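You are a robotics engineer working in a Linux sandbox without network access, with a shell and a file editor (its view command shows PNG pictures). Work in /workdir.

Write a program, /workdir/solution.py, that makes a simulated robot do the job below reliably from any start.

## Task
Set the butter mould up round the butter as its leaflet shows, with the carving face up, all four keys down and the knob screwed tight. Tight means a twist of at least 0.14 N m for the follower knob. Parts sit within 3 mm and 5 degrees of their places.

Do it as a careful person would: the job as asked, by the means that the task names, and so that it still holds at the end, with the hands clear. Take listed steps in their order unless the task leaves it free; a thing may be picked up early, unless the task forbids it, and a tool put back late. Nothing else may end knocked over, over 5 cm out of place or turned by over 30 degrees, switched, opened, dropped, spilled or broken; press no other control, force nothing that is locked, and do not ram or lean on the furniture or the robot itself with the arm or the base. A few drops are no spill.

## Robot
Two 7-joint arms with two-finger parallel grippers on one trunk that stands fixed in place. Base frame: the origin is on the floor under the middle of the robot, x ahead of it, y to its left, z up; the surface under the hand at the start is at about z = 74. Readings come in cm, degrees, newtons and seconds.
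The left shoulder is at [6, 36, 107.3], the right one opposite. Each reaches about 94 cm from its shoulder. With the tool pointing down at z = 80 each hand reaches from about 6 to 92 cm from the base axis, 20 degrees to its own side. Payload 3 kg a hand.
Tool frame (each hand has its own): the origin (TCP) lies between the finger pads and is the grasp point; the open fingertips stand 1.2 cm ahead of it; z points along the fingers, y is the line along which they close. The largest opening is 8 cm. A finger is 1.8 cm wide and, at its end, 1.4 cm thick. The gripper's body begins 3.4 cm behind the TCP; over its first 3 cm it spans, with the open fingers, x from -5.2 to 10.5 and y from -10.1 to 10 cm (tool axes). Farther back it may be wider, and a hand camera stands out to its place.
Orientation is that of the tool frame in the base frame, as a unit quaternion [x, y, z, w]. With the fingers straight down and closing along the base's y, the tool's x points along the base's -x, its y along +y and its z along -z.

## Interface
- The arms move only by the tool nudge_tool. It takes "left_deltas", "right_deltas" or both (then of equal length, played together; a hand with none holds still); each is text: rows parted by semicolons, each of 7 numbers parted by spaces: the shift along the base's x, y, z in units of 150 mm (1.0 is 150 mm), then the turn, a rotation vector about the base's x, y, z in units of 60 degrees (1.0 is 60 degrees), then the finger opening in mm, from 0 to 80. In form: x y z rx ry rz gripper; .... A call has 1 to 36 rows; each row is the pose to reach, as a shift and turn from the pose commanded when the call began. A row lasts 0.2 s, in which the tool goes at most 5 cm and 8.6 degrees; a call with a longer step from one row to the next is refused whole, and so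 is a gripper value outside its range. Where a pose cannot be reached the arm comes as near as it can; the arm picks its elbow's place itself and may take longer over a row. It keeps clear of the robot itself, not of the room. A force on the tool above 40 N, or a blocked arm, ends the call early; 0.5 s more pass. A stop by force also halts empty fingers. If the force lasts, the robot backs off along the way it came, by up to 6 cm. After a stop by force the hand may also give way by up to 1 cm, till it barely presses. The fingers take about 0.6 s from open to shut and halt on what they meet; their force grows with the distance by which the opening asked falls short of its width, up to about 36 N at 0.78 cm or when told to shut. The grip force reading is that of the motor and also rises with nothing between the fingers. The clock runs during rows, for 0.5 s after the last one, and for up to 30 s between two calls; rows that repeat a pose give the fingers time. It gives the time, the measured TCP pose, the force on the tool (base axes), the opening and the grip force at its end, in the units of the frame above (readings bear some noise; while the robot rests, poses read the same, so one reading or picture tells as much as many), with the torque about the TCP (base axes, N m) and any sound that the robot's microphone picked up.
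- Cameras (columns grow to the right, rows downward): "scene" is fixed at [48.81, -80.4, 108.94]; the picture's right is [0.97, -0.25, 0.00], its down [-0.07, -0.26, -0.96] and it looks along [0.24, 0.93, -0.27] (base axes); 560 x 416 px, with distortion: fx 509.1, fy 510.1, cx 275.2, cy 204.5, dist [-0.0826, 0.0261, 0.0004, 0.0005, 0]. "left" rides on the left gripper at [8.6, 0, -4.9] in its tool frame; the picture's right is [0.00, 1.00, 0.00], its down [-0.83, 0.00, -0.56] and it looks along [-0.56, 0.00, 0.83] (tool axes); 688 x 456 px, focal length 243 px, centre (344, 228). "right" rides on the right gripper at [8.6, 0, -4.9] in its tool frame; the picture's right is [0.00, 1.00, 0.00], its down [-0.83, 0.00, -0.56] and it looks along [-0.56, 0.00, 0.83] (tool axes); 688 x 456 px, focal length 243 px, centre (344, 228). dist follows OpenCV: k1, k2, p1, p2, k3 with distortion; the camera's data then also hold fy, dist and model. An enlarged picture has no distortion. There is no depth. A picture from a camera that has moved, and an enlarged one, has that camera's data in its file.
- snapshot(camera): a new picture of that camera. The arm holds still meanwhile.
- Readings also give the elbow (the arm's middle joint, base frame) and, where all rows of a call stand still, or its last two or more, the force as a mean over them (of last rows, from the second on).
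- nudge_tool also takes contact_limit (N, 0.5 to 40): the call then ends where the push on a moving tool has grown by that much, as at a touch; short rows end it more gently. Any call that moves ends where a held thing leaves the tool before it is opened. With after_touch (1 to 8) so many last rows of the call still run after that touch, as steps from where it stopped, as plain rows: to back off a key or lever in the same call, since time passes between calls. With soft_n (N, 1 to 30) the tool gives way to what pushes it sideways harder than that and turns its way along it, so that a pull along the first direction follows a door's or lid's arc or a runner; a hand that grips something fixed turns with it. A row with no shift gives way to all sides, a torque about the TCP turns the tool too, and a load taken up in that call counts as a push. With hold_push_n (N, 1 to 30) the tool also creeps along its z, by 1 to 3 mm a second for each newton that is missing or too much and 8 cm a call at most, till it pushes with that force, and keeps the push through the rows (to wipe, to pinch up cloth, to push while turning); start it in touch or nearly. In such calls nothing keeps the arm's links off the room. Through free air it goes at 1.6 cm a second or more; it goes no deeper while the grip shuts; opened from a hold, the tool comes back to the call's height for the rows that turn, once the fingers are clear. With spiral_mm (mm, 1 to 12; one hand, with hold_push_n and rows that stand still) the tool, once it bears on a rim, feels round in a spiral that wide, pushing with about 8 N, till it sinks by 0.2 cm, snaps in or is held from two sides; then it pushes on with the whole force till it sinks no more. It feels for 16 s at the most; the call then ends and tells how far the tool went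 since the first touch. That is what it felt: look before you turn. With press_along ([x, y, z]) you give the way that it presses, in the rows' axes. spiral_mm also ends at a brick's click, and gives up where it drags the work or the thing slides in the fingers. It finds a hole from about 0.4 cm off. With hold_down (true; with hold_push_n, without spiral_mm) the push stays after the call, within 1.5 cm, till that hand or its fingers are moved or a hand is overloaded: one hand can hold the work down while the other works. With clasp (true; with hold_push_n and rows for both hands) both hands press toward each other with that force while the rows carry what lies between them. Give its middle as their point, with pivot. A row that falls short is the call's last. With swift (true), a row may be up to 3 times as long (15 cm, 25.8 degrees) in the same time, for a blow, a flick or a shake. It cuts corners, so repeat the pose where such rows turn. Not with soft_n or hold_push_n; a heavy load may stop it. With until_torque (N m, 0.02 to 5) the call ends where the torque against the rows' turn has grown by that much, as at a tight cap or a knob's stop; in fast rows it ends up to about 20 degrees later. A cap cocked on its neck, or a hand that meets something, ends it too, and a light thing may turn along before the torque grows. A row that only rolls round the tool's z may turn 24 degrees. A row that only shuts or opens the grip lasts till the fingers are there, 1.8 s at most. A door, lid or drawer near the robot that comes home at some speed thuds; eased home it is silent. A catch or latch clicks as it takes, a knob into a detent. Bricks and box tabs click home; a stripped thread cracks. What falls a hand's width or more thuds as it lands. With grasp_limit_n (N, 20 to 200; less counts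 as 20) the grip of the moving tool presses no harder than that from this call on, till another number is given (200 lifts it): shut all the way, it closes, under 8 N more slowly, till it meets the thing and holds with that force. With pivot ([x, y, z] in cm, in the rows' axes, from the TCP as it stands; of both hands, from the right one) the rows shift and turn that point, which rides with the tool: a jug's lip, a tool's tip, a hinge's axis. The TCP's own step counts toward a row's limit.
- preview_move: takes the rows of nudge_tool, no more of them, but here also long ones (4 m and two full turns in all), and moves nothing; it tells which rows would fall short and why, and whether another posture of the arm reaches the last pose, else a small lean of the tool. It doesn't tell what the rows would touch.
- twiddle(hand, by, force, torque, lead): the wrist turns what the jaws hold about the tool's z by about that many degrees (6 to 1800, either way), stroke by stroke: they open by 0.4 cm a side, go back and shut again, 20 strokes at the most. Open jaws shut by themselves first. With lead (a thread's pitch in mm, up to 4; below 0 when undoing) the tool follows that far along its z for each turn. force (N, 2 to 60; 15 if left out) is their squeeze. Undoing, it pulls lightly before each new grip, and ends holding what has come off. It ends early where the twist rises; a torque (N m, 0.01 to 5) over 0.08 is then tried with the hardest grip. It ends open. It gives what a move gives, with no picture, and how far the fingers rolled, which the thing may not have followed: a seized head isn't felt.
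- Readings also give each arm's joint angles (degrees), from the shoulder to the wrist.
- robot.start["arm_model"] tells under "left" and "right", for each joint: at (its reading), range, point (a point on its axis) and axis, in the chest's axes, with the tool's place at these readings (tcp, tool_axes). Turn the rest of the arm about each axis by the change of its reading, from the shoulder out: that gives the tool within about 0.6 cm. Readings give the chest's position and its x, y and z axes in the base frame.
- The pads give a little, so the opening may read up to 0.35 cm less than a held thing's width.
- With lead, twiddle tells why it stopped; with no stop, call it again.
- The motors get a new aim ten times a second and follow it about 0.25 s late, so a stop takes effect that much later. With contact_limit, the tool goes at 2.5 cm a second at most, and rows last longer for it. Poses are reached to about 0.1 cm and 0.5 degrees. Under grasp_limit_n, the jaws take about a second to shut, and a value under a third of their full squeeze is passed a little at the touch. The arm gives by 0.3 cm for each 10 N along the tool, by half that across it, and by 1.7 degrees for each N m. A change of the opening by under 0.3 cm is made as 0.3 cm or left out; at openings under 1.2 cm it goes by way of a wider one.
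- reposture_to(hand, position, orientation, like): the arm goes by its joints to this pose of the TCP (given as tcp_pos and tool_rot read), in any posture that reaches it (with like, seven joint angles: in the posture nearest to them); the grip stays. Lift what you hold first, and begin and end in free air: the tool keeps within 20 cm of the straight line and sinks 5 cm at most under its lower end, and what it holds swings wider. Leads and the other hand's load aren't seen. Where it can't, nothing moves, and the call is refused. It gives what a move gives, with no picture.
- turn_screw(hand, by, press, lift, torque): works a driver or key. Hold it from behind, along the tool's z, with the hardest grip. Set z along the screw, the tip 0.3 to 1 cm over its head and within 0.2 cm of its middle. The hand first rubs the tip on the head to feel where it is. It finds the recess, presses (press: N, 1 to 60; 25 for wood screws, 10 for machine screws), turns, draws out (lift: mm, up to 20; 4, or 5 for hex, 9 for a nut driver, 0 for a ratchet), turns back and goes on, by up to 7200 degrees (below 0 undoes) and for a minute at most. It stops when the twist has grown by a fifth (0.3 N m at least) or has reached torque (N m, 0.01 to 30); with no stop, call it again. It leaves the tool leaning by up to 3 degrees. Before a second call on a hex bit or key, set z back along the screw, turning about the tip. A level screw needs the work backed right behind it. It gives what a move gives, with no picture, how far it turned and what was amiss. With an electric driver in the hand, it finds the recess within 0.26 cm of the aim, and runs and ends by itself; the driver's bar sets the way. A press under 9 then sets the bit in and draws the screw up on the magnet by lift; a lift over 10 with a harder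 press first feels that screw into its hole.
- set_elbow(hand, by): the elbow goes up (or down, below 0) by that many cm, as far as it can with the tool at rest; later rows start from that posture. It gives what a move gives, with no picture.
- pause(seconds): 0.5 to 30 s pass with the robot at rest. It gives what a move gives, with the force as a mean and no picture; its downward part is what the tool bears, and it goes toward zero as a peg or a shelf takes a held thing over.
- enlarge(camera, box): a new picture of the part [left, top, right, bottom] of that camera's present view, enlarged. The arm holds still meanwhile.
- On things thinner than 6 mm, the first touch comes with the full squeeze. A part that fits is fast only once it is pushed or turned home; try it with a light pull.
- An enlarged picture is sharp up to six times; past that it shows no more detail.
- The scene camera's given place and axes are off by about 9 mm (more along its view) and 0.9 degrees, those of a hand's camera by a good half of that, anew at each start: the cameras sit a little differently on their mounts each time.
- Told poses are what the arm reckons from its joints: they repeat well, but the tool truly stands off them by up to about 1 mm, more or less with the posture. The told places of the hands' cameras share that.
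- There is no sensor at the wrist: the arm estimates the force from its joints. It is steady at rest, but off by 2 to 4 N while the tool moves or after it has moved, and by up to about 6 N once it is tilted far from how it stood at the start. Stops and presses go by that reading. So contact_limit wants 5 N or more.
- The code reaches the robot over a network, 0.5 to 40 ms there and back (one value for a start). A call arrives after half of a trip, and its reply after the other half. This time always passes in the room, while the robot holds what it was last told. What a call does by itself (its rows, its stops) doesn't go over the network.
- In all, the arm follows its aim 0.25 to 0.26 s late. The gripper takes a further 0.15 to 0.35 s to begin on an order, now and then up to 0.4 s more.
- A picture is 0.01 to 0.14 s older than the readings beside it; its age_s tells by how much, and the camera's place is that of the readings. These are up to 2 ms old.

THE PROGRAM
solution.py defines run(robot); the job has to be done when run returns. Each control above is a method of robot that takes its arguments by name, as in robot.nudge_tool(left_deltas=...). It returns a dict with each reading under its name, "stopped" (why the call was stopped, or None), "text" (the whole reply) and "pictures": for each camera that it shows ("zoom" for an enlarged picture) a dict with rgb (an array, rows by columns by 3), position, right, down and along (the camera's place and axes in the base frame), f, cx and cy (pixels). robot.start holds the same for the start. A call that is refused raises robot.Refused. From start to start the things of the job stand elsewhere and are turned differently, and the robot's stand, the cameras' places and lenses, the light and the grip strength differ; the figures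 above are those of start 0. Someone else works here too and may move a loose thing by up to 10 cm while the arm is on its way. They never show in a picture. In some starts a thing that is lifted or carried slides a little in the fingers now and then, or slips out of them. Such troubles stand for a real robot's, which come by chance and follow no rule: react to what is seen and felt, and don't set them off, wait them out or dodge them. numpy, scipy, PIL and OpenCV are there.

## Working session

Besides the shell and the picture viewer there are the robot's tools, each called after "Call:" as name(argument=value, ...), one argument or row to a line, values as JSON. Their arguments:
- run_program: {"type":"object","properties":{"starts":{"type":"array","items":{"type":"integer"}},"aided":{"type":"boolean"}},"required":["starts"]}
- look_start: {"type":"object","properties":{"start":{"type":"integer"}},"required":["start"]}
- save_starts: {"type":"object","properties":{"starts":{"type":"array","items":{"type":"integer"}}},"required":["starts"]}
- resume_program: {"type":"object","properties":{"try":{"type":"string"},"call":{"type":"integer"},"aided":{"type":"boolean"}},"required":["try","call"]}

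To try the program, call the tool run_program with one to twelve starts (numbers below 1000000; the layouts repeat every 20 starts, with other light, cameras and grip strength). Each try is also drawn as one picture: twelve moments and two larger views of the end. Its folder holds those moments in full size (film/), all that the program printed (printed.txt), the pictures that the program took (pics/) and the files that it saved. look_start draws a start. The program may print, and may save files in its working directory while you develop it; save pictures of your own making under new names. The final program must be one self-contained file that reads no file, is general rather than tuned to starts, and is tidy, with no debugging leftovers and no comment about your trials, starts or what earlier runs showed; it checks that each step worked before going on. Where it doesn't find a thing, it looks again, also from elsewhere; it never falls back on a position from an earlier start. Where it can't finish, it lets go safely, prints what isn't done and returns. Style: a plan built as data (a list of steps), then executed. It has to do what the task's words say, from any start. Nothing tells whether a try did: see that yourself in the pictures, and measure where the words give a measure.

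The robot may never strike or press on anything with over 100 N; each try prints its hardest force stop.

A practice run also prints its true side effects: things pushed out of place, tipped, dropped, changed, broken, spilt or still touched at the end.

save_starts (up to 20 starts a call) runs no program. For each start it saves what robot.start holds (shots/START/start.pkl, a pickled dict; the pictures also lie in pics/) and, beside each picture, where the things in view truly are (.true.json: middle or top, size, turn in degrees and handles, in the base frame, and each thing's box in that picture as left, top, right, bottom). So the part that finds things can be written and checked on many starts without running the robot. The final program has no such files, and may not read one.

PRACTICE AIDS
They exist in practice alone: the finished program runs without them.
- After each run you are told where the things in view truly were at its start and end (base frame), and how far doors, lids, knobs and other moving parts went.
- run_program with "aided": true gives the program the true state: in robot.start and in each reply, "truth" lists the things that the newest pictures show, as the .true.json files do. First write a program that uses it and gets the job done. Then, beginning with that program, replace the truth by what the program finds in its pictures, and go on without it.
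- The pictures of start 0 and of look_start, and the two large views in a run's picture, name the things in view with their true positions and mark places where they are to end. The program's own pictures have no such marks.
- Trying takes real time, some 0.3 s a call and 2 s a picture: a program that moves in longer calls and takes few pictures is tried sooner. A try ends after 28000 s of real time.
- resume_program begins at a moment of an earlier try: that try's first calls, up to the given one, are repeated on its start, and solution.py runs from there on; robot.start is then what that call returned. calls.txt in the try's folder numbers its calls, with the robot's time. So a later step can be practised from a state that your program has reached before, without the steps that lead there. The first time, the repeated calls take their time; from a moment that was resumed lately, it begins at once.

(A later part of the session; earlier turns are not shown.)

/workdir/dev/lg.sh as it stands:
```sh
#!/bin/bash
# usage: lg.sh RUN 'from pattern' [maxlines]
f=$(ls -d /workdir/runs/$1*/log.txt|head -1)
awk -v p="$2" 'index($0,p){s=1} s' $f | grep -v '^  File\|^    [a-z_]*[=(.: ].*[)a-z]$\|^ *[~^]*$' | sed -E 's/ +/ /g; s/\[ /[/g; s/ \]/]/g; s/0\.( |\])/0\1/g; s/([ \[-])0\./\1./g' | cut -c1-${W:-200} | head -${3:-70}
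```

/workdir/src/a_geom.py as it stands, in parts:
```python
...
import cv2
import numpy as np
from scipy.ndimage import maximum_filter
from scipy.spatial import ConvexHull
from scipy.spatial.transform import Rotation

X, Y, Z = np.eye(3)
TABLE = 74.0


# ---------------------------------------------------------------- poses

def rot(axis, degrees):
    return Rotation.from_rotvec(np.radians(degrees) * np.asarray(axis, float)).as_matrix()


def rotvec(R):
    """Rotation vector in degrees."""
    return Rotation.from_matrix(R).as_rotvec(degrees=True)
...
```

Call:
resume_program(
  try="019_start41",
  call=121,
)

```text
start 41: the program ran to its end; ended at 241 s after 4 calls; force stops 0; side effects: bm butter is still touched; picture: runs/022_start41/film.png
truly, at the start (base frame, cm): mould sole middle [65.7, -5.8, 75.4], turned 96.0 degrees; mould end middle [64.9, 32.1, 78.5], turned -87.0 degrees; mould side middle [77.3, 23.6, 78.0], turned -87.0 degrees; mould end middle [65.2, 26.1, 78.5], turned -87.0 degrees; mould side middle [82.8, 23.9, 78.0], turned -87.0 degrees; mould key middle [71.0, 19.8, 77.2], turned -87.0 degrees; mould key middle [71.2, 13.8, 77.2], turned -87.0 degrees; mould key middle [66.0, 19.6, 77.2], turned -87.0 degrees; mould key middle [66.2, 13.6, 77.2], turned -87.0 degrees; carved print plate middle [71.0, -31.0, 75.8], turned -90.0 degrees; butter block middle [88.3, -29.5, 76.7], turned -90.0 degrees; mould follower middle [56.7, -34.7, 76.8], turned 110.0 degrees; follower knob middle [51.4, 16.8, 75.8], turned 152.0 degrees; mould parts board middle [71.0, -31.0, 74.6], turned -90.0 degrees; mould rack middle [70.8, 23.3, 74.9], turned -87.0 degrees; striped shirt middle [72.2, 49.6, 77.0], its own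 corners (two of the hem, then the upper outer ends) [[73.3, 46.4, 74.9], [74.0, 49.0, 74.1], [80.8, 55.4, 74.1], [62.2, 46.9, 74.2]], the middle of its top edge [70.5, 53.9, 74.2], 21% lying open
truly, at the end (base frame, cm): mould sole middle [60.3, -5.4, 75.4], turned 97.0 degrees; mould end middle [59.4, 2.5, 79.5], turned 97.0 degrees; mould side middle [77.3, 23.6, 78.0], turned -87.0 degrees; mould end middle [61.3, -13.2, 79.5], turned -83.0 degrees; mould side middle [82.8, 23.9, 78.0], turned -87.0 degrees; mould key middle [71.0, 19.8, 77.2], turned -87.0 degrees; mould key middle [71.2, 13.8, 77.2], turned -87.0 degrees; mould key middle [66.0, 19.6, 77.2], turned -87.0 degrees; mould key middle [66.2, 13.6, 77.2], turned -87.0 degrees; carved print plate middle [60.3, -5.4, 77.1], turned -83.0 degrees; butter block middle [80.0, -29.6, 77.4], turned -90.0 degrees; mould follower middle [56.7, -34.7, 76.8], turned 110.0 degrees; follower knob middle [51.4, 16.8, 75.8], turned 152.0 degrees; mould parts board middle [71.0, -31.0, 74.6], turned -90.0 degrees; mould leaflet middle [104.3, -10.1, 87.3], turned -89.0 degrees; striped shirt middle [72.2, 49.6, 77.0], its own corners (two of the hem, then the upper outer ends) [[73.3, 46.4, 74.9], [74.0, 49.0, 74.1], [80.8, 55.4, 74.1], [62.2, 46.9, 74.2]], the middle of its top edge [70.5, 53.9, 74.2], 21% lying open
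```

```bash
cd /workdir && cut -c1-400 runs/022_start41/log.txt
```

```text
['stopped', 'text', 'every row is in reach', 'pictures'] every row is in reach
['stopped', 'text', 'taken', 'pictures']
```

```bash
cd /workdir && cat > solution.py <<'E'
def run(robot):
    f=open('log.txt','w')
    def g(o,n=1):
        r=robot.nudge_tool(right_deltas="; ".join(["0 0 0 0 0 0 %.2f"%(o*10)]*n))
        return r['right_finger_gap'],r['right_grip_force'],r['t'],r['stopped']
    for seq,n in (((5.36,5.06),50),((5.33,5.03),20),((5.42,5.12),40)):
        line=[]
        for k in range(n):
            g(6.2); a=[g(o) for o in seq]
            line.append('/'.join('%.1f'%x[1] for x in a))
            if max(x[1] for x in a)>10 or a[-1][1]<0.5:
                print(seq,' '.join(line),'TRIGGER',k,a,file=f); return
        print(seq,' '.join(line),file=f,flush=True)
    g(7)
E
```

```text
(no output)
```

Call:
resume_program(
  try="019_start41",
  call=121,
)

```text
start 41: the program ran to its end; ended at 245 s after 6 calls; force stops 0; side effects: bm butter broken; picture: runs/023_start41/film.png
truly, at the start (base frame, cm): mould sole middle [65.7, -5.8, 75.4], turned 96.0 degrees; mould end middle [64.9, 32.1, 78.5], turned -87.0 degrees; mould side middle [77.3, 23.6, 78.0], turned -87.0 degrees; mould end middle [65.2, 26.1, 78.5], turned -87.0 degrees; mould side middle [82.8, 23.9, 78.0], turned -87.0 degrees; mould key middle [71.0, 19.8, 77.2], turned -87.0 degrees; mould key middle [71.2, 13.8, 77.2], turned -87.0 degrees; mould key middle [66.0, 19.6, 77.2], turned -87.0 degrees; mould key middle [66.2, 13.6, 77.2], turned -87.0 degrees; carved print plate middle [71.0, -31.0, 75.8], turned -90.0 degrees; butter block middle [88.3, -29.5, 76.7],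 turned -90.0 degrees; mould follower middle [56.7, -34.7, 76.8], turned 110.0 degrees; follower knob middle [51.4, 16.8, 75.8], turned 152.0 degrees; mould parts board middle [71.0, -31.0, 74.6], turned -90.0 degrees; mould rack middle [70.8, 23.3, 74.9], turned -87.0 degrees; striped shirt middle [72.2, 49.6, 77.0], its own corners (two of the hem, then the upper outer ends) [[73.3, 46.4, 74.9], [74.0, 49.0, 74.1], [80.8, 55.4, 74.1], [62.2, 46.9, 74.2]], the middle of its top edge [70.5, 53.9, 74.2], 21% lying open
truly, at the end (base frame, cm): mould sole middle [60.3, -5.4, 75.4], turned 97.0 degrees; mould end middle [59.4, 2.5, 79.5], turned 97.0 degrees; mould side middle [77.3, 23.6, 78.0], turned -87.0 degrees; mould end middle [61.3, -13.2, 79.5], turned -83.0 degrees; mould side middle [82.8, 23.9, 78.0], turned -87.0 degrees; mould key middle [71.0, 19.8, 77.2], turned -87.0 degrees; mould key middle [71.2, 13.8, 77.2], turned -87.0 degrees; mould key middle [66.0, 19.6, 77.2], turned -87.0 degrees; mould key middle [66.2, 13.6, 77.2], turned -87.0 degrees; carved print plate middle [60.3, -5.4, 77.1], turned -83.0 degrees; butter block middle [80.0, -29.6, 77.4], turned -90.0 degrees; mould follower middle [56.7, -34.7, 76.8], turned 110.0 degrees; follower knob middle [51.4, 16.8, 75.8], turned 152.0 degrees; mould parts board middle [71.0, -31.0, 74.6], turned -90.0 degrees; mould leaflet middle [104.3, -10.1, 87.3], turned -89.0 degrees; striped shirt middle [72.2, 49.6, 77.0], its own corners (two of the hem, then the upper outer ends) [[73.3, 46.4, 74.9], [74.0, 49.0, 74.1], [80.8, 55.4, 74.1], [62.2, 46.9, 74.2]], the middle of its top edge [70.5, 53.9, 74.2], 21% lying open
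```

```bash
cd /workdir && cut -c1-700 runs/023_start41/log.txt
```

```text
(5.36, 5.06) 0.1/5.3 0.0/0.1 TRIGGER 1 [(5.39, 0.0, 243.8, None), (5.11, 0.1, 245.1, None)]
```

```bash
cd /workdir && cat > solution.py <<'E'
def run(robot):
    f=open('log.txt','w')
    def g(*os,dz=0,**k):
        r=robot.nudge_tool(right_deltas="; ".join("0 0 %f 0 0 0 %.2f"%(dz/15,o*10) for o in os),**k); g.r=r
        return r['right_finger_gap'],r['right_grip_force'],r['t'],r['stopped']
    def width(w):
        while w>2:
            g(w+0.6); a=g(w)
            if a[1]>1.5:
                g(w+0.6); a=g(w)
                if a[1]>1.0: return w+min(a[1],3)/17
            w-=0.06
    S={'limit':lambda w,k:g(w-0.3,grasp_limit_n=20),
       'ramp':lambda w,k:g(w+0.6,w+0.3,w,w-0.3,grasp_limit_n=200),
       'moving':lambda w,k:(g(w-0.3,dz=0.12*(-1)**k),g(w-0.3))[1],
       'plain':lambda w,k:g(w-0.3)}
    w=5.4
    for name in ('limit','ramp','moving','plain','limit','ramp','moving','plain'):
        line=[]
        for k in range(25):
            g(w+1.0); a=S[name](w,k)
            line.append('%.1f'%a[1])
            if a[1]>10 or a[1]<1.5 or a[0]<w-0.42:
                line.append('TRIGGER %d %s'%(k,a)); w=width(w-0.15); break
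        print(name,' '.join(line),'w',w,file=f,flush=True)
        if not w: break
    g(7)
E
```

```text
(no output)
```

Call:
resume_program(
  try="019_start41",
  call=121,
)

```text
start 41: the program ran to its end; ended at 692 s after 403 calls; force stops 0; side effects: bm butter broken; picture: runs/024_start41/film.png
truly, at the start (base frame, cm): mould sole middle [65.7, -5.8, 75.4], turned 96.0 degrees; mould end middle [64.9, 32.1, 78.5], turned -87.0 degrees; mould side middle [77.3, 23.6, 78.0], turned -87.0 degrees; mould end middle [65.2, 26.1, 78.5], turned -87.0 degrees; mould side middle [82.8, 23.9, 78.0], turned -87.0 degrees; mould key middle [71.0, 19.8, 77.2], turned -87.0 degrees; mould key middle [71.2, 13.8, 77.2], turned -87.0 degrees; mould key middle [66.0, 19.6, 77.2], turned -87.0 degrees; mould key middle [66.2, 13.6, 77.2], turned -87.0 degrees; carved print plate middle [71.0, -31.0, 75.8], turned -90.0 degrees; butter block middle [88.3, -29.5, 76.7], turned -90.0 degrees; mould follower middle [56.7, -34.7, 76.8], turned 110.0 degrees; follower knob middle [51.4, 16.8, 75.8], turned 152.0 degrees; mould parts board middle [71.0, -31.0, 74.6], turned -90.0 degrees; mould rack middle [70.8, 23.3, 74.9], turned -87.0 degrees; striped shirt middle [72.2, 49.6, 77.0], its own corners (two of the hem, then the upper outer ends) [[73.3, 46.4, 74.9], [74.0, 49.0, 74.1], [80.8, 55.4, 74.1], [62.2, 46.9, 74.2]], the middle of its top edge [70.5, 53.9, 74.2], 21% lying open
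truly, at the end (base frame, cm): mould sole middle [60.3, -5.4, 75.4], turned 97.0 degrees; mould end middle [59.4, 2.5, 79.5], turned 97.0 degrees; mould side middle [77.3, 23.6, 78.0], turned -87.0 degrees; mould end middle [61.3, -13.2, 79.5], turned -83.0 degrees; mould side middle [82.8, 23.9, 78.0], turned -87.0 degrees; mould key middle [71.0, 19.8, 77.2], turned -87.0 degrees; mould key middle [71.2, 13.8, 77.2], turned -87.0 degrees; mould key middle [66.0, 19.6, 77.2], turned -87.0 degrees; mould key middle [66.2, 13.6, 77.2], turned -87.0 degrees; carved print plate middle [60.3, -5.4, 77.1], turned -83.0 degrees; butter block middle [80.1, -29.6, 77.4], turned -90.0 degrees; mould follower middle [56.7, -34.7, 76.8], turned 110.0 degrees; follower knob middle [51.4, 16.8, 75.8], turned 152.0 degrees; mould parts board middle [71.0, -31.0, 74.6], turned -90.0 degrees; mould leaflet middle [104.3, -10.1, 87.3], turned -89.0 degrees; striped shirt middle [72.2, 49.6, 77.0], its own corners (two of the hem, then the upper outer ends) [[73.3, 46.4, 74.9], [74.0, 49.0, 74.1], [80.8, 55.4, 74.1], [62.2, 46.9, 74.2]], the middle of its top edge [70.5, 53.9, 74.2], 21% lying open
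```

```bash
cd /workdir && cut -c1-700 runs/024_start41/log.txt
```

```text
limit 7.4 6.2 4.9 0.0 TRIGGER 3 (5.08, 0.0, 248.4, 'stopped in row 1 (right hand): the held thing left the tool; the commanded pose is now the measured one') w 4.6464705882352995
ramp 4.4 4.3 4.4 3.9 6.7 6.6 6.2 6.1 6.4 6.5 6.4 6.8 6.1 6.1 6.4 6.5 6.5 6.2 6.0 5.8 5.9 6.4 6.4 6.1 4.8 w 4.6464705882352995
moving 4.6 4.2 4.3 4.0 4.4 4.0 0.1 TRIGGER 6 (4.38, 0.1, 371.0, None) w 4.312941176470596
plain 4.9 4.4 4.3 4.4 4.0 4.5 4.4 4.2 4.3 4.5 4.5 4.4 3.7 4.0 3.5 3.9 4.2 4.3 3.5 4.3 4.5 4.1 3.8 4.0 4.3 w 4.312941176470596
limit 4.1 4.0 5.7 6.6 6.5 4.3 6.7 6.5 6.4 6.3 6.2 7.1 6.7 6.6 6.4 6.5 6.6 4.7 6.1 6.2 6.3 6.3 4.4 4.2 4.3 w 4.312941176470596
ramp 3.8 3.7 4.3 4.3 3.9 4.1 3.7 4.2 4.3 4.2 4.2 3.7 4.2 4.4 4.7 3.8 4.3 4.6 4.4 4.1 3.7 6.9 6.3 6.8 4.3 w 4.312941176470596
moving 4.5 4.2 3.5 4.5 4.7 4.2 4.1 4.0 4.4 4.2 4.0 4.1 3.8 4.7 4.3 4.0 4.2 4.1 4.1 4.3 4.2 4.0 4.6 4.1 4.2 w 4.312941176470596
plain 4.4 4.3 4.6 4.3 4.2 4.2 4.1 3.8 4.7 4.1 4.4 3.9 4.4 3.8 4.1 3.8 4.0 4.0 3.8 4.5 4.2 4.6 4.1 4.2 4.0 w 4.312941176470596
```

```bash
cd /workdir && python3 - <<'E'
s=open('solution.py').read()
a=s.index("    S={"); 
s=s[:a]+'''    S={'ramp':lambda w,k:g(w+0.6,w+0.3,w,w-0.3),
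       'touch':lambda w,k:g(w+0.53,w+0.23,w-0.07,w-0.37),
       'short':lambda w,k:g(w+0.05,w-0.25)}
    w=5.4
    for name in ('ramp','touch','short','ramp'):
        line=[]
        for k in range(50):
            t=g(w+1.0)[2]; a=S[name](w,k)
            line.append('%.0f'%a[1])
            if a[1]>10 or a[1]<1.5 or a[0]<w-0.5:
                line.append('TRIGGER %d %s %.1f'%(k,a[:2],a[2]-t)); w=width(w-0.15); break
        print(name,' '.join(line),'dt %.1f'%(a[2]-t),'w',w,file=f,flush=True)
        if not w or w<4.4: break
    g(7)
'''
open('solution.py','w').write(s)
E
```

```text
(no output)
```

Call:
resume_program(
  try="019_start41",
  call=121,
)

```text
start 41: the program ran to its end; ended at 318 s after 73 calls; force stops 0; side effects: bm butter broken; picture: runs/025_start41/film.png
truly, at the start (base frame, cm): mould sole middle [65.7, -5.8, 75.4], turned 96.0 degrees; mould end middle [64.9, 32.1, 78.5], turned -87.0 degrees; mould side middle [77.3, 23.6, 78.0], turned -87.0 degrees; mould end middle [65.2, 26.1, 78.5], turned -87.0 degrees; mould side middle [82.8, 23.9, 78.0], turned -87.0 degrees; mould key middle [71.0, 19.8, 77.2], turned -87.0 degrees; mould key middle [71.2, 13.8, 77.2], turned -87.0 degrees; mould key middle [66.0, 19.6, 77.2], turned -87.0 degrees; mould key middle [66.2, 13.6, 77.2], turned -87.0 degrees; carved print plate middle [71.0, -31.0, 75.8], turned -90.0 degrees; butter block middle [88.3, -29.5, 76.7], turned -90.0 degrees; mould follower middle [56.7, -34.7, 76.8], turned 110.0 degrees; follower knob middle [51.4, 16.8, 75.8], turned 152.0 degrees; mould parts board middle [71.0, -31.0, 74.6], turned -90.0 degrees; mould rack middle [70.8, 23.3, 74.9], turned -87.0 degrees; striped shirt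 middle [72.2, 49.6, 77.0], its own corners (two of the hem, then the upper outer ends) [[73.3, 46.4, 74.9], [74.0, 49.0, 74.1], [80.8, 55.4, 74.1], [62.2, 46.9, 74.2]], the middle of its top edge [70.5, 53.9, 74.2], 21% lying open
truly, at the end (base frame, cm): mould sole middle [60.3, -5.4, 75.4], turned 97.0 degrees; mould end middle [59.4, 2.5, 79.5], turned 97.0 degrees; mould side middle [77.3, 23.6, 78.0], turned -87.0 degrees; mould end middle [61.3, -13.2, 79.5], turned -83.0 degrees; mould side middle [82.8, 23.9, 78.0], turned -87.0 degrees; mould key middle [71.0, 19.8, 77.2], turned -87.0 degrees; mould key middle [71.2, 13.8, 77.2], turned -87.0 degrees; mould key middle [66.0, 19.6, 77.2], turned -87.0 degrees; mould key middle [66.2, 13.6, 77.2], turned -87.0 degrees; carved print plate middle [60.3, -5.4, 77.1], turned -83.0 degrees; butter block middle [80.1, -29.5, 77.4], turned -90.0 degrees; mould follower middle [56.7, -34.7, 76.8], turned 110.0 degrees; follower knob middle [51.4, 16.8, 75.8], turned 152.0 degrees; mould parts board middle [71.0, -31.0, 74.6], turned -90.0 degrees; mould leaflet middle [104.3, -10.1, 87.3], turned -89.0 degrees; striped shirt middle [72.2, 49.6, 77.0], its own corners (two of the hem, then the upper outer ends) [[73.3, 46.4, 74.9], [74.0, 49.0, 74.1], [80.8, 55.4, 74.1], [62.2, 46.9, 74.2]], the middle of its top edge [70.5, 53.9, 74.2], 21% lying open
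```

```bash
cd /workdir && cut -c1-700 runs/025_start41/log.txt
```

```text
ramp 7 8 8 7 16 TRIGGER 4 (4.51, 16.1) 1.4 dt 1.4 w 4.9464705882352975
touch 20 TRIGGER 0 (4.09, 20.3) 1.9 dt 1.9 w 4.0729411764705965
```

```bash
cd /workdir && python3 - <<'E'
s=open('solution.py').read()
a=s.index("    S={"); 
s=s[:a]+'''    from collections import Counter
    def mv(dz,o,n=4):
        r=robot.nudge_tool(right_deltas="; ".join("0 0 %f 0 0 0 %.2f"%(dz/15*(i+1)/n,o*10) for i in range(n)))
        p=robot.pause(seconds=3)
        return p['right_finger_gap'],p['right_grip_force'],p['right_ft_force'][2],r['stopped']
    for o,n in ((5.28,40),(5.22,60),(5.17,60),(5.12,40)):
        line=[]
        for k in range(n):
            t=g(7.0)[2]; a=g(o)
            line.append(round(a[1]*2)/2)
            if a[1]>10 or a[1]<0.3 or a[0]<o-0.2:
                print(o,sorted(Counter(line).items()),'TRIGGER',k,a,file=f); g(7); return
        print(o,sorted(Counter(line).items()),a[:2],'lift',mv(1.5,o),mv(-1.5,o),file=f,flush=True)
    g(7)
'''
open('solution.py','w').write(s)
E
```

```text
(no output)
```

Call:
resume_program(
  try="019_start41",
  call=121,
)

```text
start 41: the program ran to its end; ended at 274 s after 31 calls; force stops 0; side effects: bm butter broken; picture: runs/026_start41/film.png
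truly, at the start (base frame, cm): mould sole middle [65.7, -5.8, 75.4], turned 96.0 degrees; mould end middle [64.9, 32.1, 78.5], turned -87.0 degrees; mould side middle [77.3, 23.6, 78.0], turned -87.0 degrees; mould end middle [65.2, 26.1, 78.5], turned -87.0 degrees; mould side middle [82.8, 23.9, 78.0], turned -87.0 degrees; mould key middle [71.0, 19.8, 77.2], turned -87.0 degrees; mould key middle [71.2, 13.8, 77.2], turned -87.0 degrees; mould key middle [66.0, 19.6, 77.2], turned -87.0 degrees; mould key middle [66.2, 13.6, 77.2], turned -87.0 degrees; carved print plate middle [71.0, -31.0, 75.8], turned -90.0 degrees; butter block middle [88.3, -29.5, 76.7], turned -90.0 degrees; mould follower middle [56.7, -34.7, 76.8], turned 110.0 degrees; follower knob middle [51.4, 16.8, 75.8], turned 152.0 degrees; mould parts board middle [71.0, -31.0, 74.6], turned -90.0 degrees; mould rack middle [70.8, 23.3, 74.9], turned -87.0 degrees; striped shirt middle [72.2, 49.6, 77.0], its own corners (two of the hem, then the upper outer ends) [[73.3, 46.4, 74.9], [74.0, 49.0, 74.1], [80.8, 55.4, 74.1], [62.2, 46.9, 74.2]], the middle of its top edge [70.5, 53.9, 74.2], 21% lying open
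truly, at the end (base frame, cm): mould sole middle [60.3, -5.4, 75.4], turned 97.0 degrees; mould end middle [59.4, 2.5, 79.5], turned 97.0 degrees; mould side middle [77.3, 23.6, 78.0], turned -87.0 degrees; mould end middle [61.3, -13.2, 79.5], turned -83.0 degrees; mould side middle [82.8, 23.9, 78.0], turned -87.0 degrees; mould key middle [71.0, 19.8, 77.2], turned -87.0 degrees; mould key middle [71.2, 13.8, 77.2], turned -87.0 degrees; mould key middle [66.0, 19.6, 77.2], turned -87.0 degrees; mould key middle [66.2, 13.6, 77.2], turned -87.0 degrees; carved print plate middle [60.3, -5.4, 77.1], turned -83.0 degrees; butter block middle [80.1, -29.6, 77.4], turned -90.0 degrees; mould follower middle [56.7, -34.7, 76.8], turned 110.0 degrees; follower knob middle [51.4, 16.8, 75.8], turned 152.0 degrees; mould parts board middle [71.0, -31.0, 74.6], turned -90.0 degrees; mould leaflet middle [104.3, -10.1, 87.3], turned -89.0 degrees; striped shirt middle [72.2, 49.6, 77.0], its own corners (two of the hem, then the upper outer ends) [[73.3, 46.4, 74.9], [74.0, 49.0, 74.1], [80.8, 55.4, 74.1], [62.2, 46.9, 74.2]], the middle of its top edge [70.5, 53.9, 74.2], 21% lying open
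```

```bash
cd /workdir && cut -c1-700 runs/026_start41/log.txt
```

```text
5.28 [(0.0, 1), (1.5, 4), (2.0, 1), (4.0, 4), (4.5, 4), (5.0, 1)] TRIGGER 14 (5.28, 0.1, 272.9, None)
```

```bash
cd /workdir && python3 - <<'E'
s=open('solution.py').read()
a=s.index("    for o,n in"); 
s=s[:a]+'''    for os,n in (((5.34,),15),((5.315,),60),((5.315,5.01),60)):
        line=[[],[]]
        for k in range(n):
            g(7.0)
            for i,o in enumerate(os):
                a=g(o); line[i].append(round(a[1]*2)/2)
                if a[1]>10 or a[1]<0.2 and o<5.33 and g(o-0.3)[1]<0.3 or a[0]<o-0.2:
                    print(os,[sorted(Counter(l).items()) for l in line],'TRIGGER',k,i,a,file=f); g(7); return
        print(os,[sorted(Counter(l).items()) for l in line],a[:2],'lift',mv(1.5,o),mv(-1.5,o),file=f,flush=True)
    g(7)
'''
open('solution.py','w').write(s)
E
```

```text
(no output)
```

Call:
resume_program(
  try="019_start41",
  call=121,
)

```text
start 41: the program ran to its end; ended at 328 s after 76 calls; force stops 0; side effects: bm butter broken; picture: runs/027_start41/film.png
truly, at the start (base frame, cm): mould sole middle [65.7, -5.8, 75.4], turned 96.0 degrees; mould end middle [64.9, 32.1, 78.5], turned -87.0 degrees; mould side middle [77.3, 23.6, 78.0], turned -87.0 degrees; mould end middle [65.2, 26.1, 78.5], turned -87.0 degrees; mould side middle [82.8, 23.9, 78.0], turned -87.0 degrees; mould key middle [71.0, 19.8, 77.2], turned -87.0 degrees; mould key middle [71.2, 13.8, 77.2], turned -87.0 degrees; mould key middle [66.0, 19.6, 77.2], turned -87.0 degrees; mould key middle [66.2, 13.6, 77.2], turned -87.0 degrees; carved print plate middle [71.0, -31.0, 75.8], turned -90.0 degrees; butter block middle [88.3, -29.5, 76.7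], turned -90.0 degrees; mould follower middle [56.7, -34.7, 76.8], turned 110.0 degrees; follower knob middle [51.4, 16.8, 75.8], turned 152.0 degrees; mould parts board middle [71.0, -31.0, 74.6], turned -90.0 degrees; mould rack middle [70.8, 23.3, 74.9], turned -87.0 degrees; striped shirt middle [72.2, 49.6, 77.0], its own corners (two of the hem, then the upper outer ends) [[73.3, 46.4, 74.9], [74.0, 49.0, 74.1], [80.8, 55.4, 74.1], [62.2, 46.9, 74.2]], the middle of its top edge [70.5, 53.9, 74.2], 21% lying open
truly, at the end (base frame, cm): mould sole middle [60.3, -5.4, 75.4], turned 97.0 degrees; mould end middle [59.4, 2.5, 79.5], turned 97.0 degrees; mould side middle [77.3, 23.6, 78.0], turned -87.0 degrees; mould end middle [61.3, -13.2, 79.5], turned -83.0 degrees; mould side middle [82.8, 23.9, 78.0], turned -87.0 degrees; mould key middle [71.0, 19.8, 77.2], turned -87.0 degrees; mould key middle [71.2, 13.8, 77.2], turned -87.0 degrees; mould key middle [66.0, 19.6, 77.2], turned -87.0 degrees; mould key middle [66.2, 13.6, 77.2], turned -87.0 degrees; carved print plate middle [60.3, -5.4, 77.1], turned -83.0 degrees; butter block middle [80.0, -29.5, 77.4], turned -90.0 degrees; mould follower middle [56.7, -34.7, 76.8], turned 110.0 degrees; follower knob middle [51.4, 16.8, 75.8], turned 152.0 degrees; mould parts board middle [71.0, -31.0, 74.6], turned -90.0 degrees; mould leaflet middle [104.3, -10.1, 87.3], turned -89.0 degrees; striped shirt middle [72.2, 49.6, 77.0], its own corners (two of the hem, then the upper outer ends) [[73.3, 46.4, 74.9], [74.0, 49.0, 74.1], [80.8, 55.4, 74.1], [62.2, 46.9, 74.2]], the middle of its top edge [70.5, 53.9, 74.2], 21% lying open
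```

```bash
cd /workdir && cut -c1-700 runs/027_start41/log.txt
```

```text
(5.34,) [[(0.0, 15)], []] (5.28, 0.0) lift (5.28, 0.0, 0.9, None) (5.28, 0.0, 0.7, None)
(5.315,) [[(0.0, 14)], []] TRIGGER 13 0 (5.28, 0.0, 326.1, None)
```

```bash
cd /workdir && cat > /tmp/g.py <<'E'
import pickle,glob
for r in ('013_start3','014_start13','018_start27','019_start42','019_start52','019_start54'):
    out=[]
    with open('/workdir/runs/%s/log.pkl'%r,'rb') as f:
        while True:
            try: l=pickle.load(f)
            except EOFError: break
            if l.get('held') is not None and l['before'][l['held']][0]=='butter': out.append(l['gap'])
    print(r,out)
E
python3 /tmp/g.py; python3 - <<'E'
import pickle
T=pickle.load(open('/workdir/truths.pkl','rb'))
print({tuple(t['size']) for s in (T.values() if isinstance(T,dict) else T) for t in s if t['name']=='butter block'})
E
grep -h -A12 'fit_part butter' runs/019_start{42,52,54}/log.txt runs/018_start27/log.txt | grep -E 'measure_hold|grip' | cut -c1-170; cat dev/x2.py | head -40
```

```text
013_start3 [5.08, 5.08, 5.08, 5.08]
014_start13 [5.17, 5.17, 5.17, 5.17]
018_start27 [5.15, 5.15, 5.15, 5.15]
019_start42 [5.08, 5.08, 5.08, 5.08]
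019_start52 [5.1, 5.1, 5.1, 5.1]
019_start54 [5.18, 5.18, 5.18, 5.18]
{(13.0, 5.4, 4.2)}
  grip right 5.28 gap 5.25 N 0.3 
  grip right 4.98 gap 5.10 N 4.7 
  measure_hold v40 tcp[0.01 0.01 2.34] lean[-0.  0. -1.] but 68/72 true[-0.03  0.08 -0.02] 
  measure_hold v41 tcp[0.01 0.01 2.38] lean[-0. -0. -1.] but 69/73 true[-0.05  0.03  0.01] 
  grip right 5.28 gap 5.30 N 0.2 
  grip right 4.98 gap 5.13 N 4.5 
  measure_hold v40 tcp[-0.01 -0.02  2.42] lean[-0. -0. -1.] but 67/86 true[ 0.04 -0.04 -0.06] 
  measure_hold v41 tcp[-0.01 -0.02  2.43] lean[-0. -0. -1.] but 70/86 true[-0.06  0.   -0.02] 
  grip right 5.28 gap 5.23 N 3.1 
  grip right 5.28 gap 5.35 N 1.2 
  grip right 5.63 gap 5.64 N 0.0 
  grip right 4.99 gap 5.15 N 5.0 
  measure_hold v42 tcp[-0.12 -0.03  2.88] lean[-0.17  0.   -0.98] but 66/73 true[ 0.06 -0.16  0.23] 
  measure_hold v43 tcp[-0.12 -0.03  2.89] lean[-0.17  0.   -0.99] but 67/74 true[ 0.03 -0.11  0.25] 
  measure_hold v44 tcp[-0.16 -0.03  2.89] lean[-0.17  0.01 -0.99] but 52/60 true[ 0.02 -0.09  0.29] 
def run(robot):
    L,R=hands(robot)
    def tr(cam,*kinds):
        t=robot.snapshot(camera=cam)['truth']
        for x in t:
            if KIND.get(x['name']) in kinds: log('   ',x['name'],x['centre'],x['yaw'],x['tilt'],{k:v for k,v in x.items() if k not in('name','centre','yaw','tilt','size','foot_top_z','box')})
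    R.go(tool_at((55,-42,100)))
    n=rot(Z,-9)@X; top=np.array([88.9,14.0,81.2])
    G=tool_at(top-0.37*n+0.43*Z,-99,np.cross(-Z,n)*23); log(L.posture(G))
    L.opening=4.0
    L.go(shifted(G,8*Z)); L.feel(G); say(L,'pre'); keep(L.view(R),L,R,'pre')
    L.grip(0,grasp_limit_n=20); say(L,'shut'); keep(L.view(R),L,R,'shut'); tr('left','side','rack')
    L.feel(shifted(G,0.6*Z),15,0.3); say(L,'lift');
    L.feel(shifted(G,3*Z),15,0.3); say(L,'lift'); keep(L.view(R),L,R,'lift'); tr('left','side','rack')
    robot.pause(seconds=10); tr('left','side')
    L.grip(0,grasp_limit_n=200); robot.pause(seconds=10); say(L,'hard'); tr('left','side'); keep(L.view(R),L,R,'hard')
    L.feel(shifted(G,0.05*Z),10,0.3); say(L,'back'); L.grip(4.0); L.aim=L.tool; L.go(shifted(G,10*Z)); tr('left','side','rack')
    # butter
    n=rot(Z,-45)@X; b=np.array([88.5,-35.9,77.4]); a=rot(Z,45)@X
    G=tool_at(b-1.5*a+0.9*Z,45+180,np.cross(-Z,a)*22); log(R.posture(G))
    G=tool_at(b-1.5*a+0.9*Z,45+180,np.cross(-Z,a)*22); R.opening=8
    R.go(shifted(G,10*Z)); R.feel(G); say(R,'pre')
    for g in(5.6,5.3,5.0):
        R.grip(g); say(R,'butter %s'%g)
    R.grip(0,grasp_limit_n=20); say(R,'butter 20')
    R.go(shifted(G,5*Z)); say(R,'up'); tr('right','butter'); keep(R.view(L),R,L,'butter')
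    R.feel(G,8,0.3); R.grip(8,grasp_limit_n=200); R.aim=R.tool; R.go(shifted(G,8*Z)); tr('right','butter'); keep(R.view(L),R,L,'butter')
    R.go(tool_at((55,-42,100)))
    # knob: axis heading
    tr('left','knob')
    # rack drag
    L.opening=2.0; p=np.array([77.1,15.8,77.0])+rot(Z,-99)@np.array([0,-9.5,0])
    L.go(tool_at(p+16*Z,-9+0)); 
    p=np.array([77.1,15.8,77.0])+rot(Z,-99)@np.array([6.5,-10,0])
    L.opening=0; G=tool_at(p,-99); L.go(shifted(G,14*Z)); L.feel(shifted(G,-0.5*Z)); say(L,'rack')
    A=L.aim; L.follow([shifted(A,np.array([-0.5*k,0,0])) for k in range(1,4)],hold_push_n=12); say(L,'drag'); tr('left','rack')
    L.aim=L.tool; L.follow(L.way(L.aim,shifted(L.aim,12*Z)))
    save()
```

```bash
cd /workdir && W=150 dev/lg.sh 019_start42 'fit_part butter' 11 | cut -c1-110; awk '$1>=112 && $1<=128' runs/019_start42/calls.txt | tr '\n' ';'; cat > solution.py <<'E'
from collections import Counter
def run(robot):
    f=open('log.txt','w')
    def g(*os,dz=0,**k):
        r=robot.nudge_tool(right_deltas="; ".join("0 0 %f 0 0 0 %.2f"%(dz/15,o*10) for o in os),**k); g.r=r
        return r['right_finger_gap'],r['right_grip_force'],r['t'],r['stopped']
    for k in range(25):
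        g(7.0)
        r=robot.twiddle(hand='right',by=6*(-1)**k,force=4,lead=-0.5)
        if k<2: print([l for l in r['text'].split('\n') if not l.startswith(('left','chest','right_j','right_e'))],file=f)
        print('%.2f/%.1f/z%.2f'%(r['right_finger_gap'],r['right_grip_force'],r['right_tcp_pos'][2]),end=' ',file=f,flush=True)
        robot.nudge_tool(right_deltas="0 0 %f 0 0 0 %.2f"%((77.66-r['right_tcp_pos'][2])/15,r['right_finger_gap']*10))
        if r['right_finger_gap']<4.9: break
    g(7)
E
```

```text
 > fit_part butter 0 call 98 t 205.6
 examine [v34,v35] butter@[87.98 -25.36 76.78]/91/t16 but 158/172 true[-.08 .16 .02] 
 choose_pick butter@[87.98 -25.36 76.78]/91/t16 [None,None] JNone (11s)
 > draw_nearer butter@[87.98 -25.36 76.78]/91/t16 call 102 t 212.0
 examine [v36,v37] butter@[79.54 -25.51 77.39]/91/t0 but 150/171 true[-.04 .11 .01] 
 choose_pick butter@[79.54 -25.51 77.39]/91/t0 [right,G(p[0 0 2.3] z[0 0 -1.] y[0 1. 0] w5.4 r0 o7.80000000000
 confirm v38 True butter@[79.53 -25.5 77.38]/91/t0 step[.01 .01 -.01 -.1 -.47 -.02] but 225/257 true[-.03 .1 .
 confirm v39 True butter@[79.55 -25.51 77.41]/91/t0 step[.01 -0 .03 .08 .1 .03] but 228/256 true[-.05 .11 -.01
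 grip right 5.28 gap 5.25 N .3 
 grip right 4.98 gap 5.10 N 4.7 
 measure_hold v40 tcp[.01 .01 2.34] lean[-0 0 -1.] but 68/72 true[-.03 .08 -.02] 
112 248.0 s enlarge;113 249.6 s nudge_tool;114 249.7 s enlarge;115 253.2 s nudge_tool;116 253.3 s snapshot;117 256.0 s nudge_tool;118 257.9 s nudge_tool;119 259.7 s nudge_tool;120 261.4 s nudge_tool;121 262.8 s nudge_tool;122 262.8 s snapshot;123 265.8 s nudge_tool;124 266.7 s nudge_tool;125 266.8 s snapshot;126 270.4 s nudge_tool;127 270.4 s snapshot;128 272.4 s nudge_tool;
```

Call:
resume_program(
  try="019_start41",
  call=121,
)

```text
start 41: the program ran to its end; ended at 433 s after 76 calls; force stops 0; side effects: bm butter broken; picture: runs/028_start41/film.png
truly, at the start (base frame, cm): mould sole middle [65.7, -5.8, 75.4], turned 96.0 degrees; mould end middle [64.9, 32.1, 78.5], turned -87.0 degrees; mould side middle [77.3, 23.6, 78.0], turned -87.0 degrees; mould end middle [65.2, 26.1, 78.5], turned -87.0 degrees; mould side middle [82.8, 23.9, 78.0], turned -87.0 degrees; mould key middle [71.0, 19.8, 77.2], turned -87.0 degrees; mould key middle [71.2, 13.8, 77.2], turned -87.0 degrees; mould key middle [66.0, 19.6, 77.2], turned -87.0 degrees; mould key middle [66.2, 13.6, 77.2], turned -87.0 degrees; carved print plate middle [71.0, -31.0, 75.8], turned -90.0 degrees; butter block middle [88.3, -29.5, 76.7], turned -90.0 degrees; mould follower middle [56.7, -34.7, 76.8], turned 110.0 degrees; follower knob middle [51.4, 16.8, 75.8], turned 152.0 degrees; mould parts board middle [71.0, -31.0, 74.6], turned -90.0 degrees; mould rack middle [70.8, 23.3, 74.9], turned -87.0 degrees; striped shirt middle [72.2, 49.6, 77.0], its own corners (two of the hem, then the upper outer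 ends) [[73.3, 46.4, 74.9], [74.0, 49.0, 74.1], [80.8, 55.4, 74.1], [62.2, 46.9, 74.2]], the middle of its top edge [70.5, 53.9, 74.2], 21% lying open
truly, at the end (base frame, cm): mould sole middle [60.3, -5.4, 75.4], turned 97.0 degrees; mould end middle [59.4, 2.5, 79.5], turned 97.0 degrees; mould side middle [77.3, 23.6, 78.0], turned -87.0 degrees; mould end middle [61.3, -13.2, 79.5], turned -83.0 degrees; mould side middle [82.8, 23.9, 78.0], turned -87.0 degrees; mould key middle [71.0, 19.8, 77.2], turned -87.0 degrees; mould key middle [71.2, 13.8, 77.2], turned -87.0 degrees; mould key middle [66.0, 19.6, 77.2], turned -87.0 degrees; mould key middle [66.2, 13.6, 77.2], turned -87.0 degrees; carved print plate middle [60.3, -5.4, 77.1], turned -83.0 degrees; butter block middle [80.0, -29.6, 77.4], turned -96.0 degrees; mould follower middle [56.7, -34.7, 76.8], turned 110.0 degrees; follower knob middle [51.4, 16.8, 75.8], turned 152.0 degrees; mould parts board middle [71.0, -31.0, 74.6], turned -90.0 degrees; mould leaflet middle [104.3, -10.1, 87.3], turned -89.0 degrees; striped shirt middle [72.2, 49.6, 77.0], its own corners (two of the hem, then the upper outer ends) [[73.3, 46.4, 74.9], [74.0, 49.0, 74.1], [80.8, 55.4, 74.1], [62.2, 46.9, 74.2]], the middle of its top edge [70.5, 53.9, 74.2], 21% lying open
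```

```bash
cd /workdir && cut -c1-900 runs/028_start41/log.txt
```

```text
['t: 245.4', 'right_tcp_pos: [80.07, -29.66, 77.69]', 'right_tool_rot: [-0.667, 0.745, 0.0, -0.002]', 'right_ft_force: [0.3, -1.1, 1.3]', 'right_mean force: [0.42, -1.2, 1.34]', 'right_wrist_torque: [0.13, -0.04, 0.12]', 'right_finger_gap: 6.65', 'right_grip_force: 0.0', 'fingers rolled: 6.0', 'strokes: 1']
6.65/0.0/z77.69 ['t: 253.1', 'right_tcp_pos: [80.05, -29.6, 77.64]', 'right_tool_rot: [0.708, -0.706, -0.001, 0.002]', 'right_ft_force: [1.3, -1.6, 1.1]', 'right_mean force: [1.19, -1.53, 1.12]', 'right_wrist_torque: [0.28, -0.06, 0.11]', 'right_finger_gap: 6.4', 'right_grip_force: 0.0', 'fingers rolled: -6.0', 'strokes: 1']
6.40/0.0/z77.64 6.37/0.1/z77.67 6.40/0.1/z77.67 6.37/0.0/z77.74 6.37/0.1/z77.66 6.37/0.1/z77.67 6.33/0.0/z77.60 6.33/0.1/z77.75 6.33/0.0/z77.68 6.33/0.0/z77.59 6.19/0.1/z77.72 6.19/0.0/z77.65 6.16/0.1/z77.67 6.16/0.1/z77.68 6.16/0.0/z77.60 6.16/0.1/z77.75 6.16/0.0/z77.66 6.16/0.0/z77.68 6.16/0.1/z77.70 6.16/0.1/z77.62 6.16/0.1/z77.76 6.16/0.1/z77.65 6.12/0.0/z77.67 6.16/0.2/z77.68 
```

```bash
cd /workdir && cat > solution.py <<'E'
from collections import Counter
def run(robot):
    f=open('log.txt','w')
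    def g(*os,dz=0,**k):
        r=robot.nudge_tool(right_deltas="; ".join("0 0 %f 0 0 0 %.2f"%(dz/15,o*10) for o in os),**k); g.r=r
        return r['right_finger_gap'],r['right_grip_force'],r['t'],r['stopped']
    def mv(dz,o,n=4):
        r=robot.nudge_tool(right_deltas="; ".join("0 0 %f 0 0 0 %.2f"%(dz/15*(i+1)/n,o*10) for i in range(n)))
        p=robot.pause(seconds=3)
        return p['right_finger_gap'],p['right_grip_force'],p['right_ft_force'][2],r['stopped']
    for o,n in ((5.2,25),(5.1,25),(5.0,25)):
        line=[]
        for k in range(n):
            t=g(7.0)[2]; a=g(o)
            line.append('%.1f(%.1f)'%(a[1],a[2]-t))
            if a[1]>10 or a[1]<0.3 or a[0]<o-0.2:
                print(o,*line,'TRIGGER',k,a,file=f); g(7); return
        print(o,*line,a[:2],'lift',mv(1.5,o),mv(-1.5,o),file=f,flush=True)
    g(7)
E
```

```text
(no output)
```

Call:
resume_program(
  try="019_start42",
  call=117,
)

```text
start 42: the program ran to its end; ended at 272 s after 13 calls; force stops 0; side effects: none; picture: runs/029_start42/film.png
truly, at the start (base frame, cm): mould sole middle [74.1, -0.3, 75.4], turned -100.0 degrees; mould end middle [66.6, 37.2, 78.5], turned -92.0 degrees; mould side middle [78.3, 27.8, 78.0], turned -92.0 degrees; mould end middle [66.4, 31.2, 78.5], turned -92.0 degrees; mould side middle [83.8, 27.6, 78.0], turned -92.0 degrees; mould key middle [71.7, 24.5, 77.2], turned -92.0 degrees; mould key middle [71.5, 18.5, 77.2], turned -92.0 degrees; mould key middle [66.7, 24.7, 77.2], turned -92.0 degrees; mould key middle [66.5, 18.7, 77.2], turned -92.0 degrees; carved print plate middle [69.1, -35.7, 75.8], turned -27.0 degrees; butter block middle [87.9, -25.2, 76.8], turned 91.0 degrees; mould follower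 middle [52.5, -29.9, 76.4], turned -11.0 degrees; follower knob middle [59.7, 19.0, 77.6], turned -74.0 degrees; mould parts board middle [71.4, -27.5, 74.6], turned -89.0 degrees
truly, at the end (base frame, cm): mould sole middle [63.9, -0.4, 75.4], turned -100.0 degrees; mould end middle [65.3, 7.4, 79.5], turned 80.0 degrees; mould side middle [78.3, 27.8, 78.0], turned -92.0 degrees; mould end middle [62.5, -8.1, 79.5], turned 80.0 degrees; mould side middle [83.8, 27.6, 78.0], turned -92.0 degrees; mould key middle [71.7, 24.5, 77.2], turned -92.0 degrees; mould key middle [71.5, 18.5, 77.2], turned -92.0 degrees; mould key middle [66.7, 24.7, 77.2], turned -92.0 degrees; mould key middle [66.5, 18.7, 77.2], turned -92.0 degrees; carved print plate middle [63.9, -0.4, 77.1], turned -100.0 degrees; butter block middle [79.5, -25.4, 77.4], turned 91.0 degrees; mould follower middle [52.5, -29.9, 76.4], turned -11.0 degrees; follower knob middle [60.0, 19.1, 77.6], turned -12.0 degrees; mould parts board middle [71.4, -27.5, 74.6], turned -89.0 degrees; mould leaflet middle [101.4, -6.1, 87.3], turned -91.0 degrees; striped shirt middle [72.2, 54.6, 77.0], its own corners (two of the hem, then the upper outer ends) [[73.3, 51.4, 74.9], [74.0, 54.0, 74.1], [80.8, 60.4, 74.1], [62.2, 51.9, 74.2]], the middle of its top edge [70.5, 58.9, 74.2], 21% lying open
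```

```bash
cd /workdir && cut -c1-900 runs/029_start42/log.txt
```

```text
5.2 2.8(1.3) 3.2(1.1) 3.6(1.5) 3.2(1.6) 3.0(1.4) 16.3(0.9) TRIGGER 5 (5.0, 16.3, 270.4, None)
```

```bash
cd /workdir && python3 - <<'E'
s=open('solution.py').read()
a=s.index("    for o,n in"); 
s=s[:a]+'''    for k in range(40):
        t=g(8.0 if k%2 else 5.9)[2]; a=g(5.15,dz=0.12*(-1)**k); line=['%.1f:%.2f/%.1f'%(a[2]-t,a[0],a[1])]
        for i in range(3):
            p=robot.pause(seconds=0.5); line.append('%.2f/%.1f'%(p['right_finger_gap'],p['right_grip_force']))
        print(*line,file=f,end=' | ' if k%2==0 else '\\n',flush=True)
    g(7)
'''
open('solution.py','w').write(s)
E
```

```text
(no output)
```

Call:
resume_program(
  try="019_start42",
  call=117,
)

```text
start 42: the program ran to its end; ended at 476 s after 201 calls; force stops 0; side effects: none; picture: runs/030_start42/film.png
truly, at the start (base frame, cm): mould sole middle [74.1, -0.3, 75.4], turned -100.0 degrees; mould end middle [66.6, 37.2, 78.5], turned -92.0 degrees; mould side middle [78.3, 27.8, 78.0], turned -92.0 degrees; mould end middle [66.4, 31.2, 78.5], turned -92.0 degrees; mould side middle [83.8, 27.6, 78.0], turned -92.0 degrees; mould key middle [71.7, 24.5, 77.2], turned -92.0 degrees; mould key middle [71.5, 18.5, 77.2], turned -92.0 degrees; mould key middle [66.7, 24.7, 77.2], turned -92.0 degrees; mould key middle [66.5, 18.7, 77.2], turned -92.0 degrees; carved print plate middle [69.1, -35.7, 75.8], turned -27.0 degrees; butter block middle [87.9, -25.2, 76.8], turned 91.0 degrees; mould follower middle [52.5, -29.9, 76.4], turned -11.0 degrees; follower knob middle [59.7, 19.0, 77.6], turned -74.0 degrees; mould parts board middle [71.4, -27.5, 74.6], turned -89.0 degrees
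truly, at the end (base frame, cm): mould sole middle [63.9, -0.4, 75.4], turned -100.0 degrees; mould end middle [65.3, 7.4, 79.5], turned 80.0 degrees; mould side middle [78.3, 27.8, 78.0], turned -92.0 degrees; mould end middle [62.5, -8.1, 79.5], turned 80.0 degrees; mould side middle [83.8, 27.6, 78.0], turned -92.0 degrees; mould key middle [71.7, 24.5, 77.2], turned -92.0 degrees; mould key middle [71.5, 18.5, 77.2], turned -92.0 degrees; mould key middle [66.7, 24.7, 77.2], turned -92.0 degrees; mould key middle [66.5, 18.7, 77.2], turned -92.0 degrees; carved print plate middle [63.9, -0.4, 77.1], turned -100.0 degrees; butter block middle [79.5, -25.5, 77.4], turned 91.0 degrees; mould follower middle [52.5, -29.9, 76.4], turned -11.0 degrees; follower knob middle [60.0, 19.1, 77.6], turned -12.0 degrees; mould parts board middle [71.4, -27.5, 74.6], turned -89.0 degrees; mould leaflet middle [101.4, -6.1, 87.3], turned -91.0 degrees; striped shirt middle [72.2, 54.6, 77.0], its own corners (two of the hem, then the upper outer ends) [[73.3, 51.4, 74.9], [74.0, 54.0, 74.1], [80.8, 60.4, 74.1], [62.2, 51.9, 74.2]], the middle of its top edge [70.5, 58.9, 74.2], 21% lying open
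```

```bash
cd /workdir && cut -c1-900 runs/030_start42/log.txt
```

```text
1.4:4.86/14.7 5.20/0.1 4.85/14.3 5.19/0.9 | 1.2:5.08/3.5 5.08/3.0 5.08/3.4 5.08/2.7
1.2:5.08/3.1 5.08/3.1 5.08/3.1 5.08/3.2 | 1.3:5.08/2.9 5.07/3.0 5.07/2.7 5.07/3.0
1.3:5.08/2.8 5.08/3.0 5.08/2.9 5.08/2.4 | 1.3:5.08/3.1 5.08/2.6 5.08/3.1 5.08/2.8
1.2:5.08/3.2 5.08/3.2 5.08/3.3 5.08/3.1 | 1.2:5.07/2.7 5.08/3.1 5.07/3.3 5.07/3.2
1.3:5.08/3.2 5.08/2.9 5.08/3.3 5.08/2.6 | 1.3:5.08/2.9 5.08/3.7 5.08/3.5 5.08/2.9
1.3:5.08/2.4 5.08/3.6 5.08/3.0 5.08/2.7 | 1.2:4.85/14.7 5.19/0.9 5.19/0.9 5.19/0.7
1.2:5.07/3.1 5.07/3.2 5.07/3.0 5.07/2.8 | 1.3:5.07/3.3 5.07/2.9 5.07/3.1 5.07/3.3
1.3:5.07/3.9 5.07/3.4 5.07/2.8 5.07/2.9 | 1.3:5.07/2.8 5.07/2.8 5.07/3.1 5.07/2.4
1.2:5.07/3.1 5.07/3.1 5.07/2.6 5.07/3.1 | 1.2:5.07/2.7 5.07/3.0 5.07/3.2 5.07/3.2
1.3:4.83/14.0 5.17/0.7 5.19/0.5 5.19/0.6 | 1.3:5.07/2.9 5.07/2.7 5.07/3.0 5.07/2.9
1.2:5.07/3.2 5.07/2.7 5.07/2.5 5.07/3.0 | 1.2:5.07/2.9 5.07/2.6 5.07/2.9 5.07/2.6
1.3:5.07/3.2 5.07/2.9 5.07/3.2 5.07/2.5 | 1.3:5.07/2.0 5.07/3.0 5.07/3.4 5.07/3.1
1.3:5.07/3.1 5.07/3.1 5.07/2.9 5.07/3.3 | 1.2:5.17/0.6 5.19/1.0 5.19/1.4 5.19/1.2
1.2:5.07/3.1 5.07/3.7 5.07/3.0 5.07/3.5 | 1.3:5.07/2.9 5.07/3.1 5.07/2.8 5.07/2.8
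1.3:5.07/3.0 5.07/2.4 5.07/2.4 5.07/2.9 | 1.3:5.07/3.7 5.07/3.0 5.07/2.6 5.07/3.4
1.2:5.07/3.1 5.07/2.8 5.07/2.8 5.07/3.1 | 1.2:5.07/2.9 5.07/3.2 5.07/2.7 5.07/2.4
1.3:5.07/3.0 5.07/2.5 5.07/2.8 5.07/2.8 | 1.3:5.07/3.9 5.07/2.6 5.07/3.0 5.07/3.3
1.3:5.07/2.7 5.07/2.8 5.07/3.3 5.07/3.3 | 1.2:5.07/2.9 5.07/3.4 5.07/2.5 5.07/3.3
1.2:5.07/3.6 5.07/3.4 5.07/2.7 5.07/3.3 | 1.3:5.07/3.0 5.07/3.2 5.07/3.0 5.07/2.6
1.3:5.07/2.8 5.07/3.5 5.07/2.9 5.07/2.3 | 1.3:5.07/3.0 5.07/3.5 5.07/3.0 5.07/3.0
```

```bash
cd /workdir && python3 - <<'E'
s=open('solution.py').read()
a=s.index("    for k in range(40)"); 
s=s[:a]+'''    import numpy as np
    def width(w):
        while w>2:
            g(w+0.6); a=g(w)
            if a[1]>1.5: return w+0.1
            w-=0.03
    w=width(5.36)
    for name,wide,under,k in (('c1',1.0,0.3,{}),('c2',0.15,0.2,{}),('c3',2.6,0.15,{}),('c4',1.0,0.45,{}),('c5',1.0,0.3,dict(grasp_limit_n=20))):
        line=[]
        for i in range(50):
            t=g(w+wide)[2]; a=g(w-under,**k); line.append((round(a[2]-t,1),a[1],a[0]-w+under,bool(a[3])))
            if a[1]>9: robot.pause(seconds=1); w=width(w-0.04)
        med=np.median([l[1] for l in line])
        odd=[l for l in line if abs(l[1]-med)>1.3 or l[3]]
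        print(name,'w %.2f'%w,'med',med,'err %.2f'%np.median([l[2] for l in line]),sorted(Counter(l[0] for l in line if l not in odd).items()),'odd',' '.join('%.1fs/%.1f/%.2f/%d'%l for l in odd),file=f,flush=True)
    g(7)
'''
open('solution.py','w').write(s)
E
```

```text
(no output)
```

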